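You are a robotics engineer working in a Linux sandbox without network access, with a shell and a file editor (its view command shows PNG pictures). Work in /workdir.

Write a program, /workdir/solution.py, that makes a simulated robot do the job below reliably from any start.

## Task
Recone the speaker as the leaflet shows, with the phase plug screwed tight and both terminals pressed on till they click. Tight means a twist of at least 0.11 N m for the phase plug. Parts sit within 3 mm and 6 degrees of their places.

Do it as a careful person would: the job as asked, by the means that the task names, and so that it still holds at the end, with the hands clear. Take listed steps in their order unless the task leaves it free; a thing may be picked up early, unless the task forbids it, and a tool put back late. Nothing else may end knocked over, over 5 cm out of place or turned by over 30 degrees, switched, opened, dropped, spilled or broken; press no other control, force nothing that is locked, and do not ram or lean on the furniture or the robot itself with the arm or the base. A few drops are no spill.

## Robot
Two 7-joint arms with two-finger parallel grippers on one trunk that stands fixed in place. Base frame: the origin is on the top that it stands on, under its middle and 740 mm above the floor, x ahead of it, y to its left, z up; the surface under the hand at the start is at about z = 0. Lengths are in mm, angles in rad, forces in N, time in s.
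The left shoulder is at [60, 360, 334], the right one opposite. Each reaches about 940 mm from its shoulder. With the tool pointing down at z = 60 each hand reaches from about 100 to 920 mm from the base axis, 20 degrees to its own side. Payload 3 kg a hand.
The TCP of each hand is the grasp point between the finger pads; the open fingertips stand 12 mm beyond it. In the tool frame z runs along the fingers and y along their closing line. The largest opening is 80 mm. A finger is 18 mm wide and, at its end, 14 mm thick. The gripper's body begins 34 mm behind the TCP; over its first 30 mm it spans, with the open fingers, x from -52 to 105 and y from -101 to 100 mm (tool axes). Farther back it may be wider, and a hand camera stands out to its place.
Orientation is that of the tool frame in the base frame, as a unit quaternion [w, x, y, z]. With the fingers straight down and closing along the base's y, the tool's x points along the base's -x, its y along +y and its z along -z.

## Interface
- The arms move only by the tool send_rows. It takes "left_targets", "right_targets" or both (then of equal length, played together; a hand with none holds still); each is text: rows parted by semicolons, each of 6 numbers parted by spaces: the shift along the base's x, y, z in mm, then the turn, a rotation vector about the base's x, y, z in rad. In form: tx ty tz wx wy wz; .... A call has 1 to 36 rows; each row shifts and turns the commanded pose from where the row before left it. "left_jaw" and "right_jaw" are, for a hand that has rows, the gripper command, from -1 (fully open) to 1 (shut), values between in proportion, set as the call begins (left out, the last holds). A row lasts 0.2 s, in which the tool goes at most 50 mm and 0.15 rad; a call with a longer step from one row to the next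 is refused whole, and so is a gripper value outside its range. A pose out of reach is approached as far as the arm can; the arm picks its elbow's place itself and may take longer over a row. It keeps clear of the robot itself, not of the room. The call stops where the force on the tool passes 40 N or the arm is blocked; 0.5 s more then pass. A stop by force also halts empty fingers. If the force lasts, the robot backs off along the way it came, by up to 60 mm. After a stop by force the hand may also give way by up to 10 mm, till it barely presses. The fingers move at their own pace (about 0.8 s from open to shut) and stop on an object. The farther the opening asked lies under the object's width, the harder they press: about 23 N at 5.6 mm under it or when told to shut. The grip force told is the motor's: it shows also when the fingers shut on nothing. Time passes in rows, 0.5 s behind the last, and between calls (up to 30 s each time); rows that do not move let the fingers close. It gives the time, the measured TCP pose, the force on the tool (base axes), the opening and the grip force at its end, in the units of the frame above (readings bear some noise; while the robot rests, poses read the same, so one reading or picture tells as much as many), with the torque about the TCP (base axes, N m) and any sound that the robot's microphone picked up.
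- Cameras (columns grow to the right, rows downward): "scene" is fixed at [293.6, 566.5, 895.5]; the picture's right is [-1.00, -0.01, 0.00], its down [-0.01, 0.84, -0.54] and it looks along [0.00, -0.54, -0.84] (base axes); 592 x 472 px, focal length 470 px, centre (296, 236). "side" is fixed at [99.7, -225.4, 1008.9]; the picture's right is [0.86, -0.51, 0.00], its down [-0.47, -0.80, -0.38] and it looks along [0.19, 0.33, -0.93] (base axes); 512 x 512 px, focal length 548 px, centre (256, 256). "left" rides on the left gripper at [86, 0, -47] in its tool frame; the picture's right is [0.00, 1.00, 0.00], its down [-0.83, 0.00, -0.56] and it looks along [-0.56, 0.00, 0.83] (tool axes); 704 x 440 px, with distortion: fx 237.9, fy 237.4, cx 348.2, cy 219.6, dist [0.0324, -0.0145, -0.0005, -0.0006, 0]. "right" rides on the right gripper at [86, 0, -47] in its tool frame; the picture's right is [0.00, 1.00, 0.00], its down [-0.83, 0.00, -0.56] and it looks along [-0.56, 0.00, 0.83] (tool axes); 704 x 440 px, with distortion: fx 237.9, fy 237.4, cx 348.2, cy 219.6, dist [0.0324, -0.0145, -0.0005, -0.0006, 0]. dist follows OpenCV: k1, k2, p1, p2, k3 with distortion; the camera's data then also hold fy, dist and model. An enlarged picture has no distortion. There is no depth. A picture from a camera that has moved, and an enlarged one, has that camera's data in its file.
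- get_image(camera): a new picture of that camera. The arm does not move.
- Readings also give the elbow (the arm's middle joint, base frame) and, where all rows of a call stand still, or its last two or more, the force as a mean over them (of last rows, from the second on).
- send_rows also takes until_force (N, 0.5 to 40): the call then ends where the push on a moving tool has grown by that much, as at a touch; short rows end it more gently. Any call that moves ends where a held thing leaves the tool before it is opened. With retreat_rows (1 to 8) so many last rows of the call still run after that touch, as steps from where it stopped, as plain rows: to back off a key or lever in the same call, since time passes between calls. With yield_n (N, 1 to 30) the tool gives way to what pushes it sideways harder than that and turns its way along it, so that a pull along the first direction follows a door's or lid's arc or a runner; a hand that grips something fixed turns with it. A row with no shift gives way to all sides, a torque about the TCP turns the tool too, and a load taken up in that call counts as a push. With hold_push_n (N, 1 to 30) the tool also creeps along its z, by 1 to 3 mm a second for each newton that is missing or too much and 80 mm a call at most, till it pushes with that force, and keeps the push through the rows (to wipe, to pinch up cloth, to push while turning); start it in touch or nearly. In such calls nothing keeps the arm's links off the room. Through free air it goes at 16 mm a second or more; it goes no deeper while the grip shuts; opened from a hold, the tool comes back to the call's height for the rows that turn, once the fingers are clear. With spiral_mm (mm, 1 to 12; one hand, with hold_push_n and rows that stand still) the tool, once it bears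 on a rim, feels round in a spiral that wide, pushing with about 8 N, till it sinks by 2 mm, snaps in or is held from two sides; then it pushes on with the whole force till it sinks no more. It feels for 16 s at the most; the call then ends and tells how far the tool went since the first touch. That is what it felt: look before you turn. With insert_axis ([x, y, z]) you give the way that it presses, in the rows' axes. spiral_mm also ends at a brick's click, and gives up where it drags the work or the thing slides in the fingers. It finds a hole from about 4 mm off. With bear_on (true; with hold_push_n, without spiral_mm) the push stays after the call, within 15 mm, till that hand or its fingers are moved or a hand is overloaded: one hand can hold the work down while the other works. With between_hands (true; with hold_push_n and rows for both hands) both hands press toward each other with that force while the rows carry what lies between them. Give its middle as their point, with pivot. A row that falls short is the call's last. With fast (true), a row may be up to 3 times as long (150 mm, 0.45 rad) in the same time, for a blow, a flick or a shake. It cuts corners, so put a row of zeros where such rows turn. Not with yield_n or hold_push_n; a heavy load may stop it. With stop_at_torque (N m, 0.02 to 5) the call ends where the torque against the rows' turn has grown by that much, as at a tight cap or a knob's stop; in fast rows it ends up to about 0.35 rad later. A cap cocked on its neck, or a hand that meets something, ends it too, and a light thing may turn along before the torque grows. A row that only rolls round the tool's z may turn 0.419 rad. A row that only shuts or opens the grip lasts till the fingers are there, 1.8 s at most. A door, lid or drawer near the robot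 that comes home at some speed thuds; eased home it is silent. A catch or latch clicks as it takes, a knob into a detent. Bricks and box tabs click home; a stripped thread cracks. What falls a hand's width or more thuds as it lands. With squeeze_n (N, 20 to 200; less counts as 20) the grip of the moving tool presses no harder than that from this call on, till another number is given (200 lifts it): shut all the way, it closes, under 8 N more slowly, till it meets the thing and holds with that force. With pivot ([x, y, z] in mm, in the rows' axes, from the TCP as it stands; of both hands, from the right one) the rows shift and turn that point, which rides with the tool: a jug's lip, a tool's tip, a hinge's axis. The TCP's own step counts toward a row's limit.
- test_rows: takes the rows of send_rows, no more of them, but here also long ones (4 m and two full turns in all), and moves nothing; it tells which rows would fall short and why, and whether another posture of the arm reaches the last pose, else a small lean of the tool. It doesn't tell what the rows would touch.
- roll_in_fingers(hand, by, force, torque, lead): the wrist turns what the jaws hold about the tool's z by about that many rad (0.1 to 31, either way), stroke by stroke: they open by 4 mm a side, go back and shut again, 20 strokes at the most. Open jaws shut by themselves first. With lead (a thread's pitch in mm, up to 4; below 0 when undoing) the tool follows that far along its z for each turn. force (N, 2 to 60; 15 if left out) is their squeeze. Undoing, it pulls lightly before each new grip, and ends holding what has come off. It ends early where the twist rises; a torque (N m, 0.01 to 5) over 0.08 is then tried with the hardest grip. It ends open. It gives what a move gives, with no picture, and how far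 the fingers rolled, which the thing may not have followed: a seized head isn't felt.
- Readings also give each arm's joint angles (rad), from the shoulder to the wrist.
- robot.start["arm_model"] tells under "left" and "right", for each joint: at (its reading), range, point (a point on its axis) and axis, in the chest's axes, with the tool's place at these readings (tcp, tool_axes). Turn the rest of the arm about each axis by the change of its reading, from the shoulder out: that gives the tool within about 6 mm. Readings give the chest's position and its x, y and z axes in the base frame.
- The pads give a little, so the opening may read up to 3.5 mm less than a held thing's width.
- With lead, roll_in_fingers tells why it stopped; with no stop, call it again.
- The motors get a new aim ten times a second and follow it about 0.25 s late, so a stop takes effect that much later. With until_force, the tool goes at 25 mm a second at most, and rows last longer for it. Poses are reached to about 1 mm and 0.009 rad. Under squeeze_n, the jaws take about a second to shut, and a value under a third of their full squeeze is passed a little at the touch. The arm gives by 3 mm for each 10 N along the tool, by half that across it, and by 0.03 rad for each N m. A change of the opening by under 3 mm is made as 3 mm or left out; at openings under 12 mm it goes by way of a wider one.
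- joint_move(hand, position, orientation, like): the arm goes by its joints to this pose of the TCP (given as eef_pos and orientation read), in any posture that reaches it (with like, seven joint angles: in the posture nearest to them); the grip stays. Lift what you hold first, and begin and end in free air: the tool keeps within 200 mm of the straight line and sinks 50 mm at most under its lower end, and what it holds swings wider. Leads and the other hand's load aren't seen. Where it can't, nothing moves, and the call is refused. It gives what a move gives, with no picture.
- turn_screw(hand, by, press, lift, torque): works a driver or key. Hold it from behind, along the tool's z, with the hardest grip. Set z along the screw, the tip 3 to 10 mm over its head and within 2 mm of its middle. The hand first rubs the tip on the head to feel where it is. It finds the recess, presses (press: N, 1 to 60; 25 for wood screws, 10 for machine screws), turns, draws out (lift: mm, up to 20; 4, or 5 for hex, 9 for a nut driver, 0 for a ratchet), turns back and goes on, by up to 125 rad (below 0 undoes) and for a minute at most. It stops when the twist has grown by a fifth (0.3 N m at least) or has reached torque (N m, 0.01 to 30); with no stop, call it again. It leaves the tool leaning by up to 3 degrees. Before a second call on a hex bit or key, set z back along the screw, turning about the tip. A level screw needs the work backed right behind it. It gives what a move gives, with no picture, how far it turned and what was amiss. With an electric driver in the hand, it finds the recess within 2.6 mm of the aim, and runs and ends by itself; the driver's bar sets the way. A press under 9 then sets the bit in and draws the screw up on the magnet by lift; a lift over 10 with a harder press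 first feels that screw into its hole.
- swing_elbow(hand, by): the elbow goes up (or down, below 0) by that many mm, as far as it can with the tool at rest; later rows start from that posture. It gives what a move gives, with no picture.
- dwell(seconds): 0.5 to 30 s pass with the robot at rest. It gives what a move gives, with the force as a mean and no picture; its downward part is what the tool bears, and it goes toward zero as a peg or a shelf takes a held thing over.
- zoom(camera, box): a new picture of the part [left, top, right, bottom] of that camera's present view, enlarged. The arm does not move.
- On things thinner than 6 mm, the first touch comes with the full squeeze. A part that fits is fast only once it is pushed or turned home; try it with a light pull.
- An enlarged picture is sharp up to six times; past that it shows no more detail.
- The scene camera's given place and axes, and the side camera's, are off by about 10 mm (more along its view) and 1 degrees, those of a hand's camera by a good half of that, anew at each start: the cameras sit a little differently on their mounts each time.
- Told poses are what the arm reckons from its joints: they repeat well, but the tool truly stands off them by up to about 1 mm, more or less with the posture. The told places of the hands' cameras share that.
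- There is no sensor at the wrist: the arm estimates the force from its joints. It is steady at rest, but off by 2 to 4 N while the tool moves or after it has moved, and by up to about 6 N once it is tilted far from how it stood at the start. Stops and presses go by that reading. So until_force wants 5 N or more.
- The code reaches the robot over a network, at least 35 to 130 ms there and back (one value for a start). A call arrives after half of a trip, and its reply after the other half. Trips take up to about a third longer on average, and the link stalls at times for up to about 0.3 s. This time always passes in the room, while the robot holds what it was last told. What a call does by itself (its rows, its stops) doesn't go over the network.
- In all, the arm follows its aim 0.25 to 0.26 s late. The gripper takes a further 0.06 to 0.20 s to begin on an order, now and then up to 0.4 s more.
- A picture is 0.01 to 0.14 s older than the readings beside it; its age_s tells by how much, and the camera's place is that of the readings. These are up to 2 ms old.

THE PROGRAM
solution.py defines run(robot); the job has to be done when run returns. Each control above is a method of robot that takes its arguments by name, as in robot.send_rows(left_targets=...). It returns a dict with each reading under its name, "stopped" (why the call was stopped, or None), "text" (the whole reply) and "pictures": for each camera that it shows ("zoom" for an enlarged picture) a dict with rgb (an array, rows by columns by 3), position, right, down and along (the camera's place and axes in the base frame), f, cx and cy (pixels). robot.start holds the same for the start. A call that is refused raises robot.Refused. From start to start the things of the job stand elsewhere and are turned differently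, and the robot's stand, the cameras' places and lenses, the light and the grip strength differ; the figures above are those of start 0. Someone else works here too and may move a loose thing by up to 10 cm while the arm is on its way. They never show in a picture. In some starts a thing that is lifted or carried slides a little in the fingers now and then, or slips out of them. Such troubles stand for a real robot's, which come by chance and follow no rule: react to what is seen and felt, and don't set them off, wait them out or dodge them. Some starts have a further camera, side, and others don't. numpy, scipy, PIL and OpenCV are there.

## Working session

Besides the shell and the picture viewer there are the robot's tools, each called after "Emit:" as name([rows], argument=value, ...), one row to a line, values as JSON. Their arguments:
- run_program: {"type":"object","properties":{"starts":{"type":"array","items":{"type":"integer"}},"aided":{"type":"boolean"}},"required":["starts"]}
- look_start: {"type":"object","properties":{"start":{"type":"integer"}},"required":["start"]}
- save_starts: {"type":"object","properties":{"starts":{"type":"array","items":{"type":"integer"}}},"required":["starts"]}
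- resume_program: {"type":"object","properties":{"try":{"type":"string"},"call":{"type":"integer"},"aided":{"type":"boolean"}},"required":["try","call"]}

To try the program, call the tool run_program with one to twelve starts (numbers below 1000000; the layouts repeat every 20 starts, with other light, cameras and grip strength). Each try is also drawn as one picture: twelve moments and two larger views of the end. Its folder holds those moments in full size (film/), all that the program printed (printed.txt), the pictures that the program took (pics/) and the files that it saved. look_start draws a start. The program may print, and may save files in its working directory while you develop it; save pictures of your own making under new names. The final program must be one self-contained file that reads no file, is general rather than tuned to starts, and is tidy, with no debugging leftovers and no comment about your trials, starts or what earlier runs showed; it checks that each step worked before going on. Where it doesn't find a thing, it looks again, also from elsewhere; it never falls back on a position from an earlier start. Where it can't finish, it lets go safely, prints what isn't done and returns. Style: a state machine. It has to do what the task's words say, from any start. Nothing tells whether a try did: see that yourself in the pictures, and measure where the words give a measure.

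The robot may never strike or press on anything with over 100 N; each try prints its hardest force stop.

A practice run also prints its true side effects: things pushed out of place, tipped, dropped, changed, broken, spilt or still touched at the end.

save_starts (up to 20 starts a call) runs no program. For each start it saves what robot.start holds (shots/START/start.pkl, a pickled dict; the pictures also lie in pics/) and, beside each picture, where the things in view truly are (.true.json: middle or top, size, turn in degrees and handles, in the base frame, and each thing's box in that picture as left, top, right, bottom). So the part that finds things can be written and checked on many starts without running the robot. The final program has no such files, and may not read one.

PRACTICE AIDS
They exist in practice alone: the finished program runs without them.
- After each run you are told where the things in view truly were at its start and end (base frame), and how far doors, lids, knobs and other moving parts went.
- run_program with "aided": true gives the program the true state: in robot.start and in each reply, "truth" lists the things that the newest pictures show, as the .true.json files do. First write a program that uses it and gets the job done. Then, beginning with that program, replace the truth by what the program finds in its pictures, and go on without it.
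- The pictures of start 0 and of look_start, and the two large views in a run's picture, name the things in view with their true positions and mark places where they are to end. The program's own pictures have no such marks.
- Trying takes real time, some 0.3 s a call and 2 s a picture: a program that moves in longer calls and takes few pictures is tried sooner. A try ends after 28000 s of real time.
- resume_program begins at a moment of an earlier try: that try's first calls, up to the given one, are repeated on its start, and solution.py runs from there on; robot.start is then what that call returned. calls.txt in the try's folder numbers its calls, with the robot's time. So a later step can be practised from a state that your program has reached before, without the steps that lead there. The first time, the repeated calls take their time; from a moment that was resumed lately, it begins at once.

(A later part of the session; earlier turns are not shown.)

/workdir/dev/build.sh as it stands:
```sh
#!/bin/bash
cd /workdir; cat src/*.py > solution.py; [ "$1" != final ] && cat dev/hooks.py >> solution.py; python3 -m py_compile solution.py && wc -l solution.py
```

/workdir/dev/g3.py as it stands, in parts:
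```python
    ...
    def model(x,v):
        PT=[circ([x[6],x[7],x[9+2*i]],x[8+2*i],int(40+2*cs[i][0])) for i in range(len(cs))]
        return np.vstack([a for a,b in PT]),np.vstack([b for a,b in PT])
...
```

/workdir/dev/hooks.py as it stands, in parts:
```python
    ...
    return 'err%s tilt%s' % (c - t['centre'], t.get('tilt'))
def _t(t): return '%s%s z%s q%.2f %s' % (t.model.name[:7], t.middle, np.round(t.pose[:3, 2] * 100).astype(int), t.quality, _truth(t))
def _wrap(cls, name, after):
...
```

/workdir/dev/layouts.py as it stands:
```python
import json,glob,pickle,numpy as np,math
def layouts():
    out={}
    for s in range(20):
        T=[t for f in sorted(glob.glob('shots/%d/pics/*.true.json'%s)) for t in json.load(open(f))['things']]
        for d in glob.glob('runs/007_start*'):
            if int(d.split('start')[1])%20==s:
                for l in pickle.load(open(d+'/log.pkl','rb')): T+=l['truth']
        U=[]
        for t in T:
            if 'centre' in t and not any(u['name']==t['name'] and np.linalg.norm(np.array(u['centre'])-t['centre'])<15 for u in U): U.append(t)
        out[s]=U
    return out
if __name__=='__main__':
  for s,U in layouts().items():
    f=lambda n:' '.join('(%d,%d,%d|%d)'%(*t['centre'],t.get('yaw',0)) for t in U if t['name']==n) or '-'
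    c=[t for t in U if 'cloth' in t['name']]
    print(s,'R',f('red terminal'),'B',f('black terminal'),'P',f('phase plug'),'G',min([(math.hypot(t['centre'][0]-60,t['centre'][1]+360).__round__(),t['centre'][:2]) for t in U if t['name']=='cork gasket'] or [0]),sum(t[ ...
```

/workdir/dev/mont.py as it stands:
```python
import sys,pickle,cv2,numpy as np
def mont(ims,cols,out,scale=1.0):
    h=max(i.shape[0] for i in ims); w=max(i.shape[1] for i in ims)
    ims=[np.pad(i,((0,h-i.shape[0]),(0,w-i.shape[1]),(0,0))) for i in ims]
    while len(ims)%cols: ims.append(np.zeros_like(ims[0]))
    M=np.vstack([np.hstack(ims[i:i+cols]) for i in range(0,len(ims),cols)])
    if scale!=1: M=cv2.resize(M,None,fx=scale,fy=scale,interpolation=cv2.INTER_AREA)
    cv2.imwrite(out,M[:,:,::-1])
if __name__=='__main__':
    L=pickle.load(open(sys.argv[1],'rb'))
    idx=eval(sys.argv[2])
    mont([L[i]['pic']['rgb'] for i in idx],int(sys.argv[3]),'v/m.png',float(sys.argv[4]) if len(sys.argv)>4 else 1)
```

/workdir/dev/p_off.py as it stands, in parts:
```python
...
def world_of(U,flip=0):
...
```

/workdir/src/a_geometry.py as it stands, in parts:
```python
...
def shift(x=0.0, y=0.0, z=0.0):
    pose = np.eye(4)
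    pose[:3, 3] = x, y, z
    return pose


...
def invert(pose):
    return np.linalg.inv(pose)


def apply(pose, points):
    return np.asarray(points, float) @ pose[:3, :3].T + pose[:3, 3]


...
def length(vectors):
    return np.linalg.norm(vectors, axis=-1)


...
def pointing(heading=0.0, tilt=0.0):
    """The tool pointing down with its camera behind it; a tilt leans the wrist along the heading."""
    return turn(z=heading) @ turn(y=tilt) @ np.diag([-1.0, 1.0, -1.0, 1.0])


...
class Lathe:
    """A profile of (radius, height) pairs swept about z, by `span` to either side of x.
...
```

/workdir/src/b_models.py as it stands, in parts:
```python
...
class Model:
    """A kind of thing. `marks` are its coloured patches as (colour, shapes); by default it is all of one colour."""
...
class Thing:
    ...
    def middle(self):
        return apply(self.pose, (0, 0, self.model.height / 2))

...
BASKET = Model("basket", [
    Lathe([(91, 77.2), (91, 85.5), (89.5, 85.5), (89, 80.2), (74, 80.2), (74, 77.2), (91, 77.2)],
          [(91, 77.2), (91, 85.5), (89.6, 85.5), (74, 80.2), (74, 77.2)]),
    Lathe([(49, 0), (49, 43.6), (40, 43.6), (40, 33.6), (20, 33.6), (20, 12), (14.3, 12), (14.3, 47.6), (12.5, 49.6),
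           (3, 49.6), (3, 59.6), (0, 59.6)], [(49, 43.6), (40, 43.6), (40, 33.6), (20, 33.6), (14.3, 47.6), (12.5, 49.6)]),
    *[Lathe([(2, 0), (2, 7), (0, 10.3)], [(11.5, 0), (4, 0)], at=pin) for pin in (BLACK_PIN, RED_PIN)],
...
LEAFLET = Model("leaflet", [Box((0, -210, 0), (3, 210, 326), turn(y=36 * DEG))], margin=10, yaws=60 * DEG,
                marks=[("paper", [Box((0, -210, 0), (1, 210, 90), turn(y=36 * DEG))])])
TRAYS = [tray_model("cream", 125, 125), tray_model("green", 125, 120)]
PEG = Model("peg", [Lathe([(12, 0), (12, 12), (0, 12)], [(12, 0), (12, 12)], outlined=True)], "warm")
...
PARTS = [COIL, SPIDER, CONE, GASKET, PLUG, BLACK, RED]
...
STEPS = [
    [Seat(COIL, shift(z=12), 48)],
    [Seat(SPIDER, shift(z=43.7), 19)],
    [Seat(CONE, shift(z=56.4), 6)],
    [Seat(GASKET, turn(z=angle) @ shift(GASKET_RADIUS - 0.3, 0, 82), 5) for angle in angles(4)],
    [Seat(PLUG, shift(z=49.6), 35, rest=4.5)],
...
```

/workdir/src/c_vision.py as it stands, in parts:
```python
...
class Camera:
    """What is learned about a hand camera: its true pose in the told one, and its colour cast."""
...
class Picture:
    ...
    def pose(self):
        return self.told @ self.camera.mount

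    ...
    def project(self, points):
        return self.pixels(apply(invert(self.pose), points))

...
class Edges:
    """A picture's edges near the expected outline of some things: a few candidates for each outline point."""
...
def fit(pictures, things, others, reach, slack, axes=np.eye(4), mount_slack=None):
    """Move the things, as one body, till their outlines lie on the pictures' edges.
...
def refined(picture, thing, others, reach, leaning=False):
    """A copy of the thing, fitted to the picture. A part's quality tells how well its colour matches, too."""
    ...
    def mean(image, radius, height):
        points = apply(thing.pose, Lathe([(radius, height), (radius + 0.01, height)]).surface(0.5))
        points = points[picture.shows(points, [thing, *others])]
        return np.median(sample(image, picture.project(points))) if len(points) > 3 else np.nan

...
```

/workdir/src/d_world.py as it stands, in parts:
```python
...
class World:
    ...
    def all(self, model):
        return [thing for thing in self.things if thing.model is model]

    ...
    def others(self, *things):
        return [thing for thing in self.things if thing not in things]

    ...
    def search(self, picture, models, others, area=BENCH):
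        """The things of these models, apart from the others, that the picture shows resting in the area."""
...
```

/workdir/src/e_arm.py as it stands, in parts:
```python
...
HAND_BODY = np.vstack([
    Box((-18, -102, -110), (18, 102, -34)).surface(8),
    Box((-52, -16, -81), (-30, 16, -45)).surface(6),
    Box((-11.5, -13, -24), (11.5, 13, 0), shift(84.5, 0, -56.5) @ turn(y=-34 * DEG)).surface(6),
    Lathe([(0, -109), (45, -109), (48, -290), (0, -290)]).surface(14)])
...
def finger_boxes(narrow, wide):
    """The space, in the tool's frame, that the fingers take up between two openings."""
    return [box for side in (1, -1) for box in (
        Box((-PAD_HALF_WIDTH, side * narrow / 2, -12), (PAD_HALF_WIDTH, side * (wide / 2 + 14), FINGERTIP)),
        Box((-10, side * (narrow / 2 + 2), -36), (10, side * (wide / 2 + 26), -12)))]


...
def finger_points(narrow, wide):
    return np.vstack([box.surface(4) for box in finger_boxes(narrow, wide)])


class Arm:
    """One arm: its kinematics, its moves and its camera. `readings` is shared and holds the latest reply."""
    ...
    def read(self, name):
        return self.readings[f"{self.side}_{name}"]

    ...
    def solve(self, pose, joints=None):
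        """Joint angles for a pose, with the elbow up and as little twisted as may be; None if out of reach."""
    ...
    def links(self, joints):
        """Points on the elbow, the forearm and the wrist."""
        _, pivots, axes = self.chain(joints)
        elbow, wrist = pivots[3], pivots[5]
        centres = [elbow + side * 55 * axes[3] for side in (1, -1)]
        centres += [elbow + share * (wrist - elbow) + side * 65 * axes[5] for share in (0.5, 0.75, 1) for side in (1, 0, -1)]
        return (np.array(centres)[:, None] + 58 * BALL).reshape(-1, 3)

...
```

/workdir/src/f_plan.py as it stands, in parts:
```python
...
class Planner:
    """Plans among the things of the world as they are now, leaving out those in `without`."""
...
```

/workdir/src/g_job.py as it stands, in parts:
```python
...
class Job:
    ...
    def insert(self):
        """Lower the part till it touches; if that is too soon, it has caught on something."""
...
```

```bash
cd /workdir && sed -n 151,420p runs/020_start6/dev.log | grep -v "no travel . (5[89]0" | grep -v "^    pic\|^  speaker\|^  hold\|^  sees" | cut -c1-150 | sed 's/stopped in row.*asked.*/touch/' | head -120
```

```text
ALIGN t=243 cpu=24 gasket 
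INSERT t=250 cpu=25 gasket 
    ! send_rows (429.6 28.3 100.1 h63 t-1) F [0.1, -0.2, 2.5] op 10.2 stopped in row 6 (right hand): the force on the tool changed by as much as was a
  left 0.4 F [0.1, -0.2, 2.5] False
CHECK t=252 cpu=25 gasket 
  sits True [ 0.4  1.4 -0.6] gasket[440.3  66.3  88.7] z[  0   0 100] q0.74 err[1.1 0.3 0.7] tilt0
INSPECT t=256 cpu=25 gasket 
    no travel l (384.9 -212.2 123.0 h-60 t2)
    no travel l (390.3 -210.1 123.0 h-80 t2)
    no travel l (380.5 -216.0 123.0 h-40 t2)
  pin True gasket[ 393.7 -226.6   11.3] z[  0   0 100] q0.82 err[0.5 0.1 0.3] tilt0
APPROACH t=265 cpu=27 gasket 
    no travel l (393.7 -226.6 68.8 h-88 t0)
PICK t=277 cpu=27 gasket S right w10 o27
CARRY t=284 cpu=28 gasket 
ALIGN t=293 cpu=28 gasket 
INSERT t=300 cpu=29 gasket 
    ! send_rows (357.5 -16.6 100.2 h-0 t1) F [0.9, -1.1, 0.0] op 10.4 stopped in row 5 (right hand): the force on the tool changed by as much as was a
  left -0.5 F [0.9, -1.1, 0.0] False
CHECK t=302 cpu=29 gasket 
  sits True [0.4 0.2 0.1] gasket[357.8 -16.9  88.7] z[  0   0 100] q0.74 err[-0.2  0.3  0.7] tilt0
INSPECT t=305 cpu=29 gasket 
    no travel l (331.2 -214.2 122.8 h-60 t2)
    no travel l (336.6 -212.1 122.8 h-80 t2)
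    no travel l (326.8 -218.0 122.8 h-40 t2)
    no travel l (342.4 -211.9 122.8 h-100 t2)
    no travel l (324.0 -223.1 122.8 h-20 t2)
    no travel l (347.9 -213.8 122.8 h-120 t2)
    no travel l (323.1 -228.8 122.8 h0 t2)
    no travel l (352.4 -217.5 122.8 h-140 t2)
    no travel l (324.3 -234.5 122.8 h20 t2)
    no travel l (355.4 -222.4 122.8 h-160 t2)
    no travel l (315.5 -187.0 138.6 h-60 t-6)
    no travel l (331.1 -181.1 138.6 h-80 t-6)
INSPECT t=310 cpu=31 gasket 
    no travel l (277.0 -215.6 122.6 h-60 t2)
    no travel l (282.4 -213.5 122.6 h-80 t2)
    no travel l (272.6 -219.5 122.6 h-40 t2)
    no travel l (288.2 -213.4 122.6 h-100 t2)
    no travel l (269.8 -224.5 122.6 h-20 t2)
    no travel l (293.7 -215.3 122.6 h-120 t2)
    no travel l (268.9 -230.3 122.6 h0 t2)
    no travel l (298.2 -218.9 122.6 h-140 t2)
    no travel l (270.1 -236.0 122.6 h20 t2)
    no travel l (301.2 -223.9 122.6 h-160 t2)
    no travel l (261.3 -188.4 138.3 h-60 t-6)
    no travel l (276.9 -182.6 138.3 h-80 t-6)
SEARCH t=310 cpu=33 gasket 
    no travel l (261.3 -188.4 133.1 h-60 t-6)
    no travel l (276.9 -182.6 133.1 h-80 t-6)
    no travel l (248.6 -199.3 133.1 h-40 t-6)
    no travel l (293.7 -182.5 133.1 h-100 t-6)
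    no travel l (240.3 -213.8 133.1 h-20 t-6)
    no travel l (309.4 -188.1 133.1 h-120 t-6)
    no travel l (237.5 -230.3 133.1 h0 t-6)
    no travel l (322.3 -198.7 133.1 h-140 t-6)
    no travel l (281.9 -224.2 156.0 h-60 t14)
    no travel l (284.1 -223.2 156.0 h-80 t14)
    no travel l (280.2 -225.8 156.0 h-40 t14)
    no travel l (286.5 -223.1 156.0 h-100 t14)
    no travel l (305.6 -158.5 133.1 h-60 t-6)
    no travel l (321.3 -152.7 133.1 h-80 t-6)
    no travel l (292.9 -169.3 133.1 h-40 t-6)
    no travel l (338.0 -152.5 133.1 h-100 t-6)
    no travel l (284.7 -183.9 133.1 h-20 t-6)
    no travel l (353.8 -158.2 133.1 h-120 t-6)
    no travel l (281.9 -200.3 133.1 h0 t-6)
    no travel l (326.3 -194.2 156.0 h-60 t14)
    no travel l (328.5 -193.3 156.0 h-80 t14)
    no travel l (366.6 -168.8 133.1 h-140 t-6)
    no travel l (324.5 -195.9 156.0 h-40 t14)
    no travel l (330.8 -193.2 156.0 h-100 t14)
INSPECT t=324 cpu=38 gasket 
  pin True gasket[ 284.3 -229.7   11. ] z[  0   0 100] q0.81 err[-0.9  1.   0. ] tilt0
APPROACH t=329 cpu=39 gasket 
PICK t=336 cpu=39 gasket S left w10 o27
CARRY t=342 cpu=40 gasket 
ALIGN t=349 cpu=40 gasket 
INSERT t=354 cpu=41 gasket 
  left -0.8 F [-1.4, -0.2, 2.5] False
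CHECK t=356 cpu=41 gasket 
  sits True [ 0.6  0.4 -0. ] gasket[356.7 147.4  88.1] z[  0   0 100] q0.74 err[-0.4  0.2  0.1] tilt0
INSPECT t=360 cpu=41 gasket 
  pin True gasket[ 338.6 -228.1   11.1] z[  0   0 100] q0.80 err[-0.6  0.6  0.1] tilt0
APPROACH t=367 cpu=42 gasket 
PICK t=377 cpu=42 gasket S left w10 o27
CARRY t=384 cpu=43 gasket 
ALIGN t=396 cpu=43 gasket 
INSERT t=404 cpu=44 gasket 
    ! send_rows (274.2 64.9 98.7 h-90 t-0) F [-2.4, 0.5, 0.8] op 10.4 stopped in row 5 (left hand): the force on the tool changed by as much as was as
  left -1.4 F [-2.4, 0.5, 0.8] False
CHECK t=406 cpu=44 gasket 
  sits True [-0.5  0.3  0.7] gasket[274.1  65.4  88.8] z[  0   0 100] q0.70 err[0.2 0.5 0.8] tilt0
INSPECT t=409 cpu=44 phase plug 
    no travel r (260.8 283.5 146.4 h120 t2)
    no travel r (265.6 287.3 146.4 h140 t2)
    no travel r (268.8 292.6 146.4 h160 t2)
    no travel r (260.5 250.6 162.0 h100 t-6)
    no travel r (276.5 256.4 162.0 h120 t-6)
    no travel r (269.9 298.6 146.4 h-180 t2)
    no travel r (289.6 267.2 162.0 h140 t-6)
    no travel r (269.0 304.7 146.4 h-160 t2)
    no travel r (298.2 281.9 162.0 h160 t-6)
    no travel r (244.7 296.5 185.2 h20 t14)
    no travel r (301.2 298.6 162.0 h-180 t-6)
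    no travel r (266.0 310.0 146.4 h-140 t2)
SEARCH t=417 cpu=46 phase plug 
    no travel r (276.4 308.0 212.3 h20 t29)
    no travel r (278.1 299.2 212.3 h0 t29)
    no travel r (262.4 239.7 184.5 h100 t2)
    no travel r (276.6 290.4 212.3 h-20 t29)
    no travel r (282.0 246.8 184.5 h120 t2)
    no travel r (298.1 260.1 184.5 h140 t2)
    no travel r (272.2 282.6 212.3 h-40 t29)
INSPECT t=427 cpu=49 phase plug 
  pin True phase p[253.8 298.3  36.3] z[  0   0 100] q0.77 err[0.8 0.3 0.3] tilt0
APPROACH t=433 cpu=50 phase plug 
    no travel r (253.8 298.3 99.8 h45 t-0)
    no travel r (253.8 298.3 99.8 h105 t-0)
    no travel r (253.8 298.3 99.8 h30 t-0)
```

```bash
cd /workdir && awk '/PICK.*phase plug/{f=1} f' runs/020_start6/dev.log | grep -v "no travel" | grep -v "^  speaker\|^  sees" | sed 's/stopped in row.*was asked.*/touch/' | cut -c1-210 | head -100
cat > dev/t9.py <<'EOF'
exec(open('dev/p_off.py').read().split("if __name__")[0])
LY=layouts(); st=pickle.load(open('shots/1/start.pkl','rb'))
arms=[Arm(None,s,st,None) for s in('right','left')]
w=world_of(LY[6]); pl=Planner(arms,w)
for a,p in zip(arms,[(580,-385,345),(590,450,345)]):
    P=shift(*p)@pointing(); j=a.solve(P); L=a.links(j); H=apply(P,np.vstack([HAND_BODY,finger_points(80,80)]))
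    print(a.side,j*100,L.min(0),L.max(0),H.min(0),H.max(0))
EOF
python3 dev/t9.py
```

```text
PICK t=441 cpu=51 phase plug S right w25 o46
    pic 87 r (253.9 300.0 99.9 h120 t0)
    pic 88 r (252.6 300.0 54.9 h120 t0)
    pic 89 r (253.1 299.7 107.3 h120 t0)
  hold True op 25.0 [ 0.9 -0.4 18.2] lean 1.2 phase p[254.1 299.1  89.1] z[  0   2 100] q0.76 err[0.1 1.1 0.1] tilt1
CARRY t=448 cpu=51 phase plug 
ALIGN t=454 cpu=51 phase plug 
    pic 90 r (356.4 68.0 148.4 h60 t-0)
  hold True op 25.0 [ 0.7 -0.3 18.1] lean 0.2 phase p[356.7  67.2 130.3] z[  0   0 100] q0.83 err[0.7 0.2 0.3] tilt1
    pic 91 r (357.2 65.2 143.3 h61 t-0)
  hold True op 25.0 [ 0.7 -0.6 18.2] lean 0.1 phase p[357.8  64.2 125.1] z[  0   0 100] q0.83 err[0.8 0.2 0.1] tilt1
    pic 92 r (357.2 65.2 137.9 h61 t-0)
  hold True op 25.0 [ 0.5 -0.6 18. ] lean 0.1 phase p[357.8  64.4 120. ] z[  0   0 100] q0.84 err[ 0.8  0.4 -0. ] tilt1
INSERT t=458 cpu=52 phase plug 
    ! send_rows (357.5 66.5 103.9 h61 t-0) F [2.3, 3.2, -0.8] op 25.0 touch
  left 4.3 F [2.3, 3.2, -0.8] False
SCREW t=463 cpu=52 phase plug 
    ! roll_in_fingers (357.2 65.3 101.1 h-80 t-0) F [0.0, -0.4, 0.5] op 39.2 None ['fingers rolled: 18.151', 'strokes: 7']
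    ! roll_in_fingers (357.4 65.0 99.0 h109 t1) F [-0.7, -0.3, 0.4] op 39.8 the twist at the wrist rose to the torque asked for ['fingers rolled: 6.789', 'strokes: 5', 'stopped: the twist at the wrist rose to t
  left -0.6 F [-0.7, -0.3, 0.4] True
CHECK t=576 cpu=52 phase plug 
    pic 93 r (357.1 64.8 144.6 h109 t1)
  sits True [-0.1  0.1  0.5] phase p[358.3  64.4  81.9] z[  0   0 100] q0.87 err[ 0.3 -0.6 -0.1] tilt0
INSPECT t=578 cpu=52 black terminal 
INSPECT t=584 cpu=54 red terminal 
    pic 94 l (158.5 -99.4 118.5 h-100 t2)
    pic 95 l (158.5 -99.4 118.5 h-100 t2)
  pin True red ter[ 156.4 -118.3    4. ] z[-28 -96   0] q0.72 err[-0.6 -2.3 -4. ] tilt90
APPROACH t=594 cpu=56 red terminal 
PICK t=600 cpu=56 red terminal X left w15 o30
    pic 96 l (156.2 -117.4 59.1 h-106 t0)
    pic 97 l (155.4 -117.6 14.2 h-108 t0)
    pic 98 l (155.3 -117.6 67.0 h-108 t0)
  hold True op 15.0 [3.  0.3 5.2] lean 93.6 red ter[ 156.5 -114.9   61.8] z[-31 -95  -6] q0.61 err[0.5 1.1 0.8] tilt89
SET_DOWN t=606 cpu=56 red terminal 
    pic 99 l (321.0 -151.8 47.3 h-60 t0)
  hold True op 15.0 [2.4 0.3 5.7] lean 91.1 red ter[ 320.1 -149.5   41.6] z[ 49 -87  -2] q0.63 err[0.1 0.5 0.6] tilt89
    ! send_rows (320.8 -151.9 19.4 h-60 t0) F [-1.7, 0.4, 1.6] op 15.0 touch
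RELEASE t=613 cpu=56 red terminal 
INSPECT t=616 cpu=56 black terminal 
    pic 100 l (181.5 -206.5 134.0 h-180 t-6)
    pic 101 l (181.5 -206.5 134.0 h-180 t-6)
  pin True black t[ 134.3 -209.5    7.3] z[-84  55   0] q0.64 err[ 0.3  0.5 -0.7] tilt90
APPROACH t=624 cpu=57 black terminal 
PICK t=635 cpu=58 black terminal X left w20 o35
    pic 102 l (133.5 -208.4 61.2 h-123 t-20)
    pic 103 l (133.6 -207.9 16.4 h-123 t-20)
    pic 104 l (134.0 -208.1 68.2 h-123 t-20)
  hold True op 19.4 [ 1.8 -0.5  9.1] lean 89.5 black t[ 132.8 -209.    59. ] z[-85  53   1] q0.64 err[-0.2  0.  -0. ] tilt90
SET_DOWN t=642 cpu=58 black terminal 
    pic 105 l (290.5 -207.0 51.2 h-90 t-20)
  hold True op 19.4 [ 1.5 -0.1  9.7] lean 90.0 black t[ 290.4 -208.9   41.5] z[-100    0    0] q0.78 err[-0.6 -0.9 -0.5] tilt90
    ! send_rows (290.7 -207.0 21.5 h-90 t-20) F [-0.3, -0.4, -0.3] op 19.4 touch
RELEASE t=650 cpu=58 black terminal 
INSPECT t=653 cpu=58 black terminal 
    pic 106 l (274.2 -207.6 123.2 h0 t2)
    pic 107 l (274.2 -207.6 123.2 h0 t2)
  pin True black t[ 292.3 -208.3    9. ] z[-100    1    1] q0.69 err[ 1.3 -0.3 -4. ] tilt90
APPROACH t=660 cpu=59 black terminal 
PICK t=665 cpu=60 black terminal T left w15 o30
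    pic 108 l (285.2 -206.5 67.1 h-1 t-24)
    pic 109 l (287.8 -206.4 21.6 h-0 t-24)
    pic 110 l (287.3 -205.8 74.6 h-0 t-24)
  hold True op 15.0 [5.1 0.2 6.9] lean 83.4 black t[ 285.4 -205.6   66.2] z[-99   3  11] q0.69 err[-5.6  0.4  1.2] tilt90
SET_DOWN t=672 cpu=60 black terminal 
    pic 111 l (287.3 -205.8 74.6 h-0 t-24)
  hold True op 15.0 [5.6 0.3 6.5] lean 83.4 black t[ 284.9 -205.5   66.4] z[-99   1  11] q0.68 err[-6.1  0.5  0.4] tilt90
RELEASE t=672 cpu=60 black terminal 
INSPECT t=676 cpu=60 red terminal 
    pic 112 l (310.8 -134.4 125.0 h-60 t2)
    pic 113 l (310.8 -134.4 125.0 h-60 t2)
  pin True red ter[ 319.4 -150.7   12.3] z[ 50 -86   0] q0.66 err[-0.6  0.3 -0.8] tilt90
APPROACH t=684 cpu=61 red terminal 
PICK t=690 cpu=62 red terminal T left w15 o30
    pic 114 l (322.9 -155.7 67.4 h-60 t42)
    pic 115 l (323.1 -155.6 21.6 h-60 t42)
    pic 116 l (323.3 -155.9 74.2 h-60 t42)
  hold True op 15.0 [-3.3 -0.  11.9] lean 89.7 red ter[ 320.6 -151.2   63.1] z[ 50 -87   1] q0.77 err[ 0.6 -1.2 -2.9] tilt90
SET_DOWN t=696 cpu=62 red terminal 
    pic 117 l (388.7 -149.1 53.7 h-180 t-36)
  hold True op 15.0 [-3.3 -0.1 11.7] lean 12.1 red ter[ 379.2 -149.    46.2] z[-21   0  98] q0.79 err[-1.8  0.   0.2] tilt12
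RELEASE t=707 cpu=62 red terminal 
INSPECT t=711 cpu=62 red terminal 
    pic 118 l (370.5 -133.1 128.9 h-60 t2)
    pic 119 l (370.5 -133.1 128.9 h-60 t2)
  pin True red ter[ 383.4 -148.    15.1] z[  0   0 100] q0.67 err[-0.6  1.   0.1] tilt0
APPROACH t=720 cpu=63 red terminal 
PICK t=723 cpu=63 red terminal S left w15 o30
    pic 120 l (381.4 -145.1 71.7 h-60 t-0)
    pic 121 l (381.2 -144.3 25.5 h-60 t-0)
    pic 122 l (381.1 -144.1 78.5 h-60 t-0)
  hold True op 14.6 [-6.8  0.  11.4] lean 0.5 red ter[ 384.5 -150.    67.1] z[  1   0 100] q0.78 err[ 0.6 -1.  -0.9] tilt0
CARRY t=730 cpu=64 red terminal 
ALIGN t=736 cpu=64 red terminal 
    pic 123 l (239.8 47.5 81.6 h-11 t-0)
  hold True op 14.6 [-6.5  0.2 11.4] lean 0.6 red ter[246.3  46.6  70.2] z[  1   0 100] q0.69 err[ 1.3 -0.4 -0.8] tilt0
SET_DOWN t=736 cpu=64 red terminal 
    pic 124 l (378.7 -141.8 57.1 h-60 t-1)
  hold True op 14.6 [-6.9  0.1 11.5] lean 0.4 red ter[ 382.4 -147.7   45.7] z[ -1   0 100] q0.77 err[ 0.4 -1.7 -1.3] tilt1
RELEASE t=746 cpu=64 red terminal 
right [ -5.  -9.   0. 214.  -0. 109.  -5.] [  53. -504.  494.] [ 553. -249.  714.] [ 473. -487.  333.] [ 632. -283.  635.]
left [-17.  -4.   0. 208.   0. 110. -17.] [ 62. 260. 494.] [572. 557. 711.] [483. 348. 333.] [642. 552. 635.]
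```

```bash
cd /workdir && cat > dev/rp.py <<'EOF'
import sys,pickle,glob,time
sys.path.insert(0,'dev')
from mont import mont
exec(''.join(open(f).read() for f in sorted(glob.glob('src/*.py'))))
np.set_printoptions(precision=2,suppress=True,linewidth=220)
MODELS={m.name:m for m in [*PARTS,PEG,BASKET,LEAFLET,*TRAYS]}
_c={}
def snaps(run):
    d=glob.glob('runs/%s*'%run)[0]
    if d not in _c: _c[d]=pickle.load(open(d+'/snaps.pkl','rb'))
    return _c[d]
def load(run,i):
    s=snaps(run)[i]; T=s['told']
    data=dict(right=T[:3,0],down=T[:3,1],along=T[:3,2],position=T[:3,3],f=s['focal'],cx=s['centre'][0]+.5,cy=s['centre'][1]+.5,rgb=cv2.imdecode(s['rgb'],1))
    pic=Picture(data,Camera(s['mount'].copy(),s['cast'],s['cal']),Thing(Model('fingers',finger_boxes(s['opening']-1,s['opening']+3)),s['tool']))
    w=World(); part=None
    for n,p,q,seated,cur in s['things']:
        if n in MODELS:
            t=Thing(MODELS[n],p.copy(),q); w.things.append(t)
            if seated:
                b=w.all(BASKET)[0]
                w.seated[min((x for st in STEPS for x in st if x.model is t.model),key=lambda x:length((b.pose@x.pose-p)[:3,3]))]=t
            if cur: part=t
    return pic,w,part,s
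def draw(pic,things,others=(),im=None,k=1,col=(0,255,0)):
    im=cv2.resize(pic.rgb.astype(np.uint8),None,fx=k,fy=k,interpolation=cv2.INTER_CUBIC) if im is None else im
    for t in things:
        e=Edges(pic,[t],[o for o in list(others)+list(things) if o is not t],0)
        for u in e.pixels: cv2.circle(im,(int(round((u[0]+.5)*k-.5)),int(round((u[1]+.5)*k-.5))),1,col,-1)
    return im
def desc(t): return '%s%s z%s q%.2f'%(t.model.name[:7],t.middle.round(1),np.round(t.pose[:3,2]*100).astype(int),t.quality)
def truth(s,t):
    T=[u for u in s['truth'] or [] if 'centre' in u and t.model.name in u['name']]
    return min(T,key=lambda u:length(t.middle-u['centre'])) if T else None
if __name__=='__main__':
    ims=[]
    for i in eval(sys.argv[2]):
        pic,w,part,s=load(sys.argv[1],i)
        im=draw(pic,w.things[3:]) if len(sys.argv)>5 else pic.rgb.astype(np.uint8)
        cv2.putText(im,'%d %s'%(i,s['state']),(5,25),0,0.9,(255,255,0),2); ims.append(im)
    mont(ims,int(sys.argv[3]),'v/m.png',float(sys.argv[4]))
EOF
cat > dev/t10.py <<'EOF'
exec(open('dev/rp.py').read().split("if __name__")[0])
ims=[]
for i in (95,101,107,113,119,123):
    pic,w,part,s=load('020',i); o=w.others(part)
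    lv=w.search(pic,[part.model],o,(part.middle-40,part.middle+40))
    print(i,desc(part),[desc(t) for t in lv],desc(refined(pic,part,o,4)),desc(refined(pic,part,o,6,True)),truth(s,part)['centre'])
    ims.append(draw(pic,lv))
mont(ims,3,'v/m.png',.75)
EOF
python3 dev/t10.py
```

```text
95 red ter[ 156.5 -116.5    7.1] z[29 96  0] q0.69 ['red ter[ 156.7 -116.4    7.3] z[-27 -96   0] q0.58'] red ter[ 156.7 -116.7    6.7] z[27 96  0] q0.63 red ter[ 156.4 -118.3    4. ] z[28 96  0] q0.72 [157.0, -116.0, 8.0]
101 black t[ 134.1 -209.4    7.5] z[ 84 -54   0] q0.70 ['black t[ 134.3 -209.5    7.3] z[-84  55   0] q0.64'] black t[ 134.2 -209.5    7.3] z[ 84 -55   0] q0.64 black t[ 133.1 -209.6    5.9] z[ 84 -55   2] q0.69 [134.0, -210.0, 8.0]
107 black t[ 291.4 -207.7   11.6] z[-100    0    0] q0.64 ['black t[ 290.4 -208.1   12.2] z[-100    1    0] q0.54'] black t[ 290.9 -208.2   11.3] z[-100    1    0] q0.60 black t[ 292.3 -208.3    9. ] z[-100    1    1] q0.69 [291.0, -208.0, 13.0]
113 red ter[ 318.9 -150.3   13.3] z[ 49 -87  -2] q0.62 ['red ter[ 319.4 -150.7   12.3] z[-50  86   0] q0.66'] red ter[ 319.  -150.1   13. ] z[ 50 -86  -2] q0.65 red ter[ 320.  -151.9    9.8] z[ 50 -86  -1] q0.75 [320.0, -151.0, 13.0]
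119 red ter[ 383.3 -147.7   16.7] z[-15  15  98] q0.58 ['red ter[ 383.4 -148.    15.1] z[  0   0 100] q0.67'] red ter[ 383.3 -147.9   17. ] z[-10  18  98] q0.63 red ter[ 383.  -147.3   16.6] z[ -1   3 100] q0.67 [384.0, -149.0, 15.0]
123 red ter[ 384.5 -150.    67.1] z[  1   0 100] q0.78 [] red ter[ 384.5 -150.    67.1] z[  1   0 100] q0.00 red ter[ 384.5 -150.    67.1] z[  1   0 100] q0.00 [245.0, 47.0, 71.0]
```

View /workdir/v/m.png

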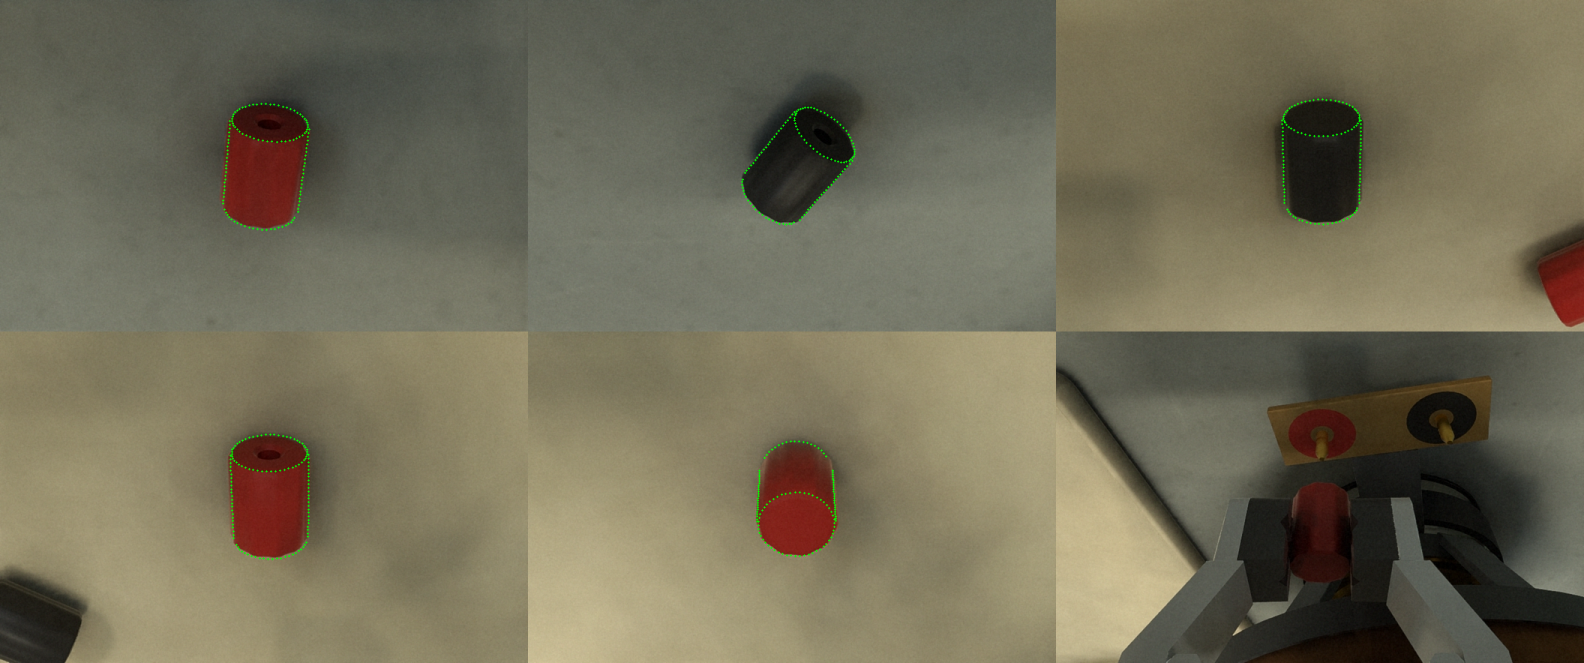

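```bash
cd /workdir && cat > dev/t11.py <<'EOF'
exec(open('dev/rp.py').read().split("if __name__")[0])
P=[]
for i in (95,101,107,113,119,96,102,108,114,120):
    pic,w,part,s=load('020',i); o=w.others(part)
    lv=w.search(pic,[part.model],o,(part.middle-40,part.middle+40))[0]
    P.append((pic,lv,o))
for r,r2,h in ((7.6,7.3,20),(7.4,7.3,20),(7.3,7.3,20),(7.2,7.2,20),(7.1,7.1,20),(7.3,7.0,20),(7.3,7.3,19.5),(7.3,7.3,20.5),(7.2,7.2,19.6)):
    m=Model('t',[Lathe([(0,0),(r,0),(r,h),(0,h)],[(r2,0),(r2,h)],outlined=True)],'red')
    q=[];dz=[]
    for pic,lv,o in P:
        t=Thing(m,lv.pose); q.append(fit([pic],[t],o,2,[3,3,.01,0,0,.1])); z=t.middle[2]
        fit([pic],[t],o,2,[3,3,6,0,0,.1]); dz.append(t.middle[2]-z)
    print(r,r2,h,np.mean(q).round(3),np.round(q,2),np.round(dz,1))
EOF
python3 dev/t11.py
```

```text
7.6 7.3 20 0.649 [0.62 0.64 0.55 0.66 0.68 0.65 0.74 0.62 0.69 0.64] [-3.2 -1.8 -3.4 -2.7  0.5 -1.  -0.2 -0.8 -2.3 -0.3]
7.4 7.3 20 0.586 [0.62 0.55 0.59 0.6  0.62 0.54 0.55 0.64 0.55 0.61] [-4.6 -0.8 -4.4 -4.3  2.5 -2.3  0.2 -1.9 -3.2  0.6]
7.3 7.3 20 0.552 [0.58 0.49 0.55 0.52 0.59 0.51 0.51 0.59 0.62 0.55] [-4.3 -2.4 -4.3 -4.3  2.7 -2.2 -1.2 -1.7 -3.7 -2.2]
7.2 7.2 20 0.589 [0.62 0.52 0.57 0.59 0.62 0.6  0.51 0.63 0.64 0.59] [-3.2 -1.8 -3.2 -3.3 -0.7 -1.5 -1.2 -1.  -3.3 -1.4]
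7.1 7.1 20 0.616 [0.7  0.5  0.64 0.65 0.62 0.62 0.5  0.68 0.62 0.62] [-2.1 -0.8 -2.1 -2.3  0.7 -0.7 -1.2 -0.4 -2.7 -0.2]
7.3 7.0 20 0.595 [0.64 0.52 0.61 0.58 0.58 0.54 0.59 0.61 0.68 0.59] [-2.   1.3 -0.  -1.7  6.1 -0.  -0.8  0.1 -2.6  2.4]
7.3 7.3 19.5 0.618 [0.67 0.59 0.64 0.62 0.6  0.58 0.57 0.6  0.74 0.57] [-2.3  1.6 -2.  -1.9  3.4 -0.9  1.6 -1.3  0.2  1.4]
7.3 7.3 20.5 0.5 [0.54 0.42 0.51 0.51 0.54 0.48 0.4  0.56 0.54 0.49] [-6.4 -5.1 -6.3 -6.4 -3.4 -3.2 -2.9 -2.1 -6.6 -3.1]
7.2 7.2 19.6 0.638 [0.68 0.58 0.64 0.67 0.61 0.64 0.56 0.65 0.72 0.61] [-1.7  1.2 -1.6 -1.5  4.4 -0.6  0.4 -0.7 -0.6 -0.7]
```

```bash
cd /workdir && cat > dev/t12.py <<'EOF'
exec(open('dev/rp.py').read().split("if __name__")[0])
ims=[]
for i in (96,108,120):
    pic,w,part,s=load('020',i); o=w.others(part)
    lv=w.search(pic,[part.model],o,(part.middle-40,part.middle+40))[0]
    c=pic.project(lv.middle).astype(int); im=pic.rgb[max(c[1]-120,0):c[1]+120,c[0]-90:c[0]+90]
    im=(255*(im/255)**.6).astype(np.uint8)
    ims.append(cv2.resize(im,None,fx=2.5,fy=2.5,interpolation=cv2.INTER_CUBIC))
    print(pic.focal/apply(invert(pic.pose),lv.middle)[2])
mont(ims,3,'v/m.png',1)
EOF
python3 dev/t12.py
```

```text
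8.21505749198763
8.328835922039307
7.972527550292542
```

View /workdir/v/m.png

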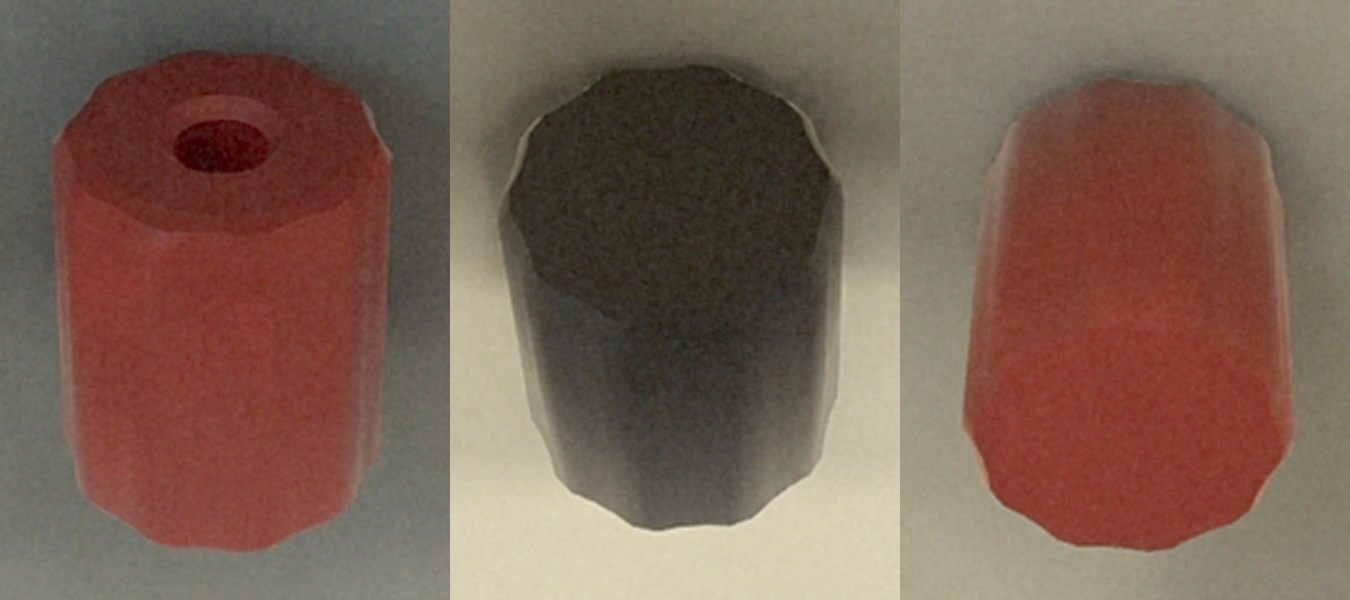

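```bash
cd /workdir && grep -A12 "SET_DOWN t=672" runs/020_start6/dev.log | cut -c1-250; grep "test fails" runs/020_start6/dev.log | cut -c1-260 | head -20; awk '/RELEASE t=746/{f=1} f' runs/020_start6/dev.log | grep -v "no travel" | grep -v "^  speaker\|^  sees\|^    pic" | sed 's/stopped in row.*was asked.*/touch/' | cut -c1-150 | head -50
```

```text
SET_DOWN t=672 cpu=60 black terminal 
    no travel l (294.8 -208.0 47.9 h1 t-30)
    pic 111 l (287.3 -205.8 74.6 h-0 t-24)
  hold True op 15.0 [5.6 0.3 6.5] lean 83.4 black t[ 284.9 -205.5   66.4] z[-99   1  11] q0.68 err[-6.1  0.5  0.4] tilt90
RELEASE t=672 cpu=60 black terminal 
INSPECT t=676 cpu=60 red terminal 
    pic 112 l (310.8 -134.4 125.0 h-60 t2)
    pic 113 l (310.8 -134.4 125.0 h-60 t2)
  pin True red ter[ 319.4 -150.7   12.3] z[ 50 -86   0] q0.66 err[-0.6  0.3 -0.8] tilt90
APPROACH t=684 cpu=61 red terminal 
PICK t=690 cpu=62 red terminal T left w15 o30
    pic 114 l (322.9 -155.7 67.4 h-60 t42)
  sees True red ter[ 319.8 -150.7   11.9] z[ 50 -87   0] q0.71 err[-0.2  0.3 -1.1] tilt90
RELEASE t=746 cpu=64 red terminal 
INSPECT t=749 cpu=64 red terminal 
  pin True red ter[ 381.3 -145.4   15.1] z[  0   0 100] q0.66 err[-0.7  0.6  0.1] tilt0
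APPROACH t=752 cpu=65 red terminal 
PICK t=755 cpu=66 red terminal S left w15 o30
  hold True op 14.6 [-7.1 -0.  12.1] lean 0.5 red ter[ 382.5 -148.1   67. ] z[  1   0 100] q0.76 err[ 0.5 -1.1 -1. ] tilt0
CARRY t=762 cpu=66 red terminal 
ALIGN t=768 cpu=66 red terminal 
  hold True op 14.6 [-7.1 -0.1 11.9] lean 0.4 red ter[246.1  46.5  70. ] z[  1   0 100] q0.71 err[ 1.1  0.5 -1. ] tilt0
SET_DOWN t=768 cpu=67 red terminal 
  hold True op 14.6 [-6.8  0.1 12.3] lean 0.5 red ter[ 379.9 -144.6   45. ] z[  0   1 100] q0.77 err[ 1.  -1.6 -1. ] tilt1
RELEASE t=778 cpu=67 red terminal 
INSPECT t=781 cpu=67 red terminal 
  pin True red ter[ 378.7 -142.8   15.1] z[  0   0 100] q0.68 err[-0.3  1.2  0.1] tilt0
APPROACH t=784 cpu=68 red terminal 
PICK t=787 cpu=68 red terminal S left w15 o30
  hold True op 14.6 [-7.1 -0.2 10.4] lean 0.2 red ter[ 379.1 -145.4   67.5] z[  0   0 100] q0.76 err[ 0.1 -1.4 -0.5] tilt0
CARRY t=793 cpu=68 red terminal 
ALIGN t=800 cpu=68 red terminal 
  hold True op 14.6 [-7.1 -0.  10.7] lean 0.2 red ter[245.1  46.4  69.3] z[  0   0 100] q0.69 err[ 1.1  0.4 -0.7] tilt0
SET_DOWN t=800 cpu=69 red terminal 
  hold True op 14.6 [-7.2  0.1 10.7] lean 0.3 red ter[ 377.5 -142.2   44.7] z[  0   0 100] q0.76 err[ 0.5 -1.2 -1.3] tilt0
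RELEASE t=809 cpu=69 red terminal 
INSPECT t=812 cpu=69 red terminal 
  pin True red ter[ 375.4 -139.7   15.1] z[  0   0 100] q0.70 err[-0.6  0.3  0.1] tilt0
APPROACH t=815 cpu=70 red terminal 
PICK t=818 cpu=70 red terminal S left w15 o30
  hold True op 14.6 [-8.1  0.1 10.3] lean 0.3 red ter[ 375.9 -143.    67.5] z[  0   0 100] q0.74 err[ 0.9 -1.  -1.5] tilt0
CARRY t=825 cpu=70 red terminal 
ALIGN t=831 cpu=71 red terminal 
  hold True op 14.6 [-8.1 -0.  10.5] lean 0.3 red ter[244.9  46.1  68.9] z[  1   0 100] q0.74 err[ 1.9  0.1 -1.1] tilt0
SET_DOWN t=831 cpu=71 red terminal 
  hold True op 14.6 [-7.8 -0.  10.8] lean 0.0 red ter[ 373.6 -138.9   44.7] z[  0   0 100] q0.74 err[ 0.6 -0.9 -1.3] tilt0
    ! send_rows (369.7 -132.3 24.4 h-60 t-0) F [-1.3, 0.1, -0.8] op 14.6 touch
RELEASE t=841 cpu=71 red terminal 
INSPECT t=844 cpu=71 red terminal 
  pin True red ter[ 372.6 -137.    15.1] z[  0   0 100] q0.70 err[-0.4  1.   0.1] tilt0
APPROACH t=847 cpu=72 red terminal 
PICK t=850 cpu=72 red terminal S left w15 o30
  hold True op 15.0 [-6.4 -0.1 10.1] lean 0.1 red ter[ 373.2 -139.    67.8] z[  0   0 100] q0.80 err[ 1.2 -1.  -1.2] tilt0
CARRY t=857 cpu=72 red terminal 
ALIGN t=862 cpu=73 red terminal 
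  hold True op 15.0 [-6.4  0.5 10.2] lean 0.1 red ter[245.5  47.   69.2] z[  0   0 100] q0.62 err[ 1.5 -0.  -0.8] tilt0
SET_DOWN t=862 cpu=73 red terminal 
  hold True op 15.0 [-5.8  0.4 10.5] lean 0.3 red ter[ 370.9 -136.9   44.8] z[  0   0 100] q0.81 err[ 1.  -0.9 -1.2] tilt0
RELEASE t=872 cpu=73 red terminal 
INSPECT t=875 cpu=73 red terminal 
  pin True red ter[ 369.8 -135.    15.1] z[  0   0 100] q0.71 err[-0.2  1.   0.1] tilt0
APPROACH t=878 cpu=74 red terminal 
PICK t=882 cpu=75 red terminal S left w15 o30
```

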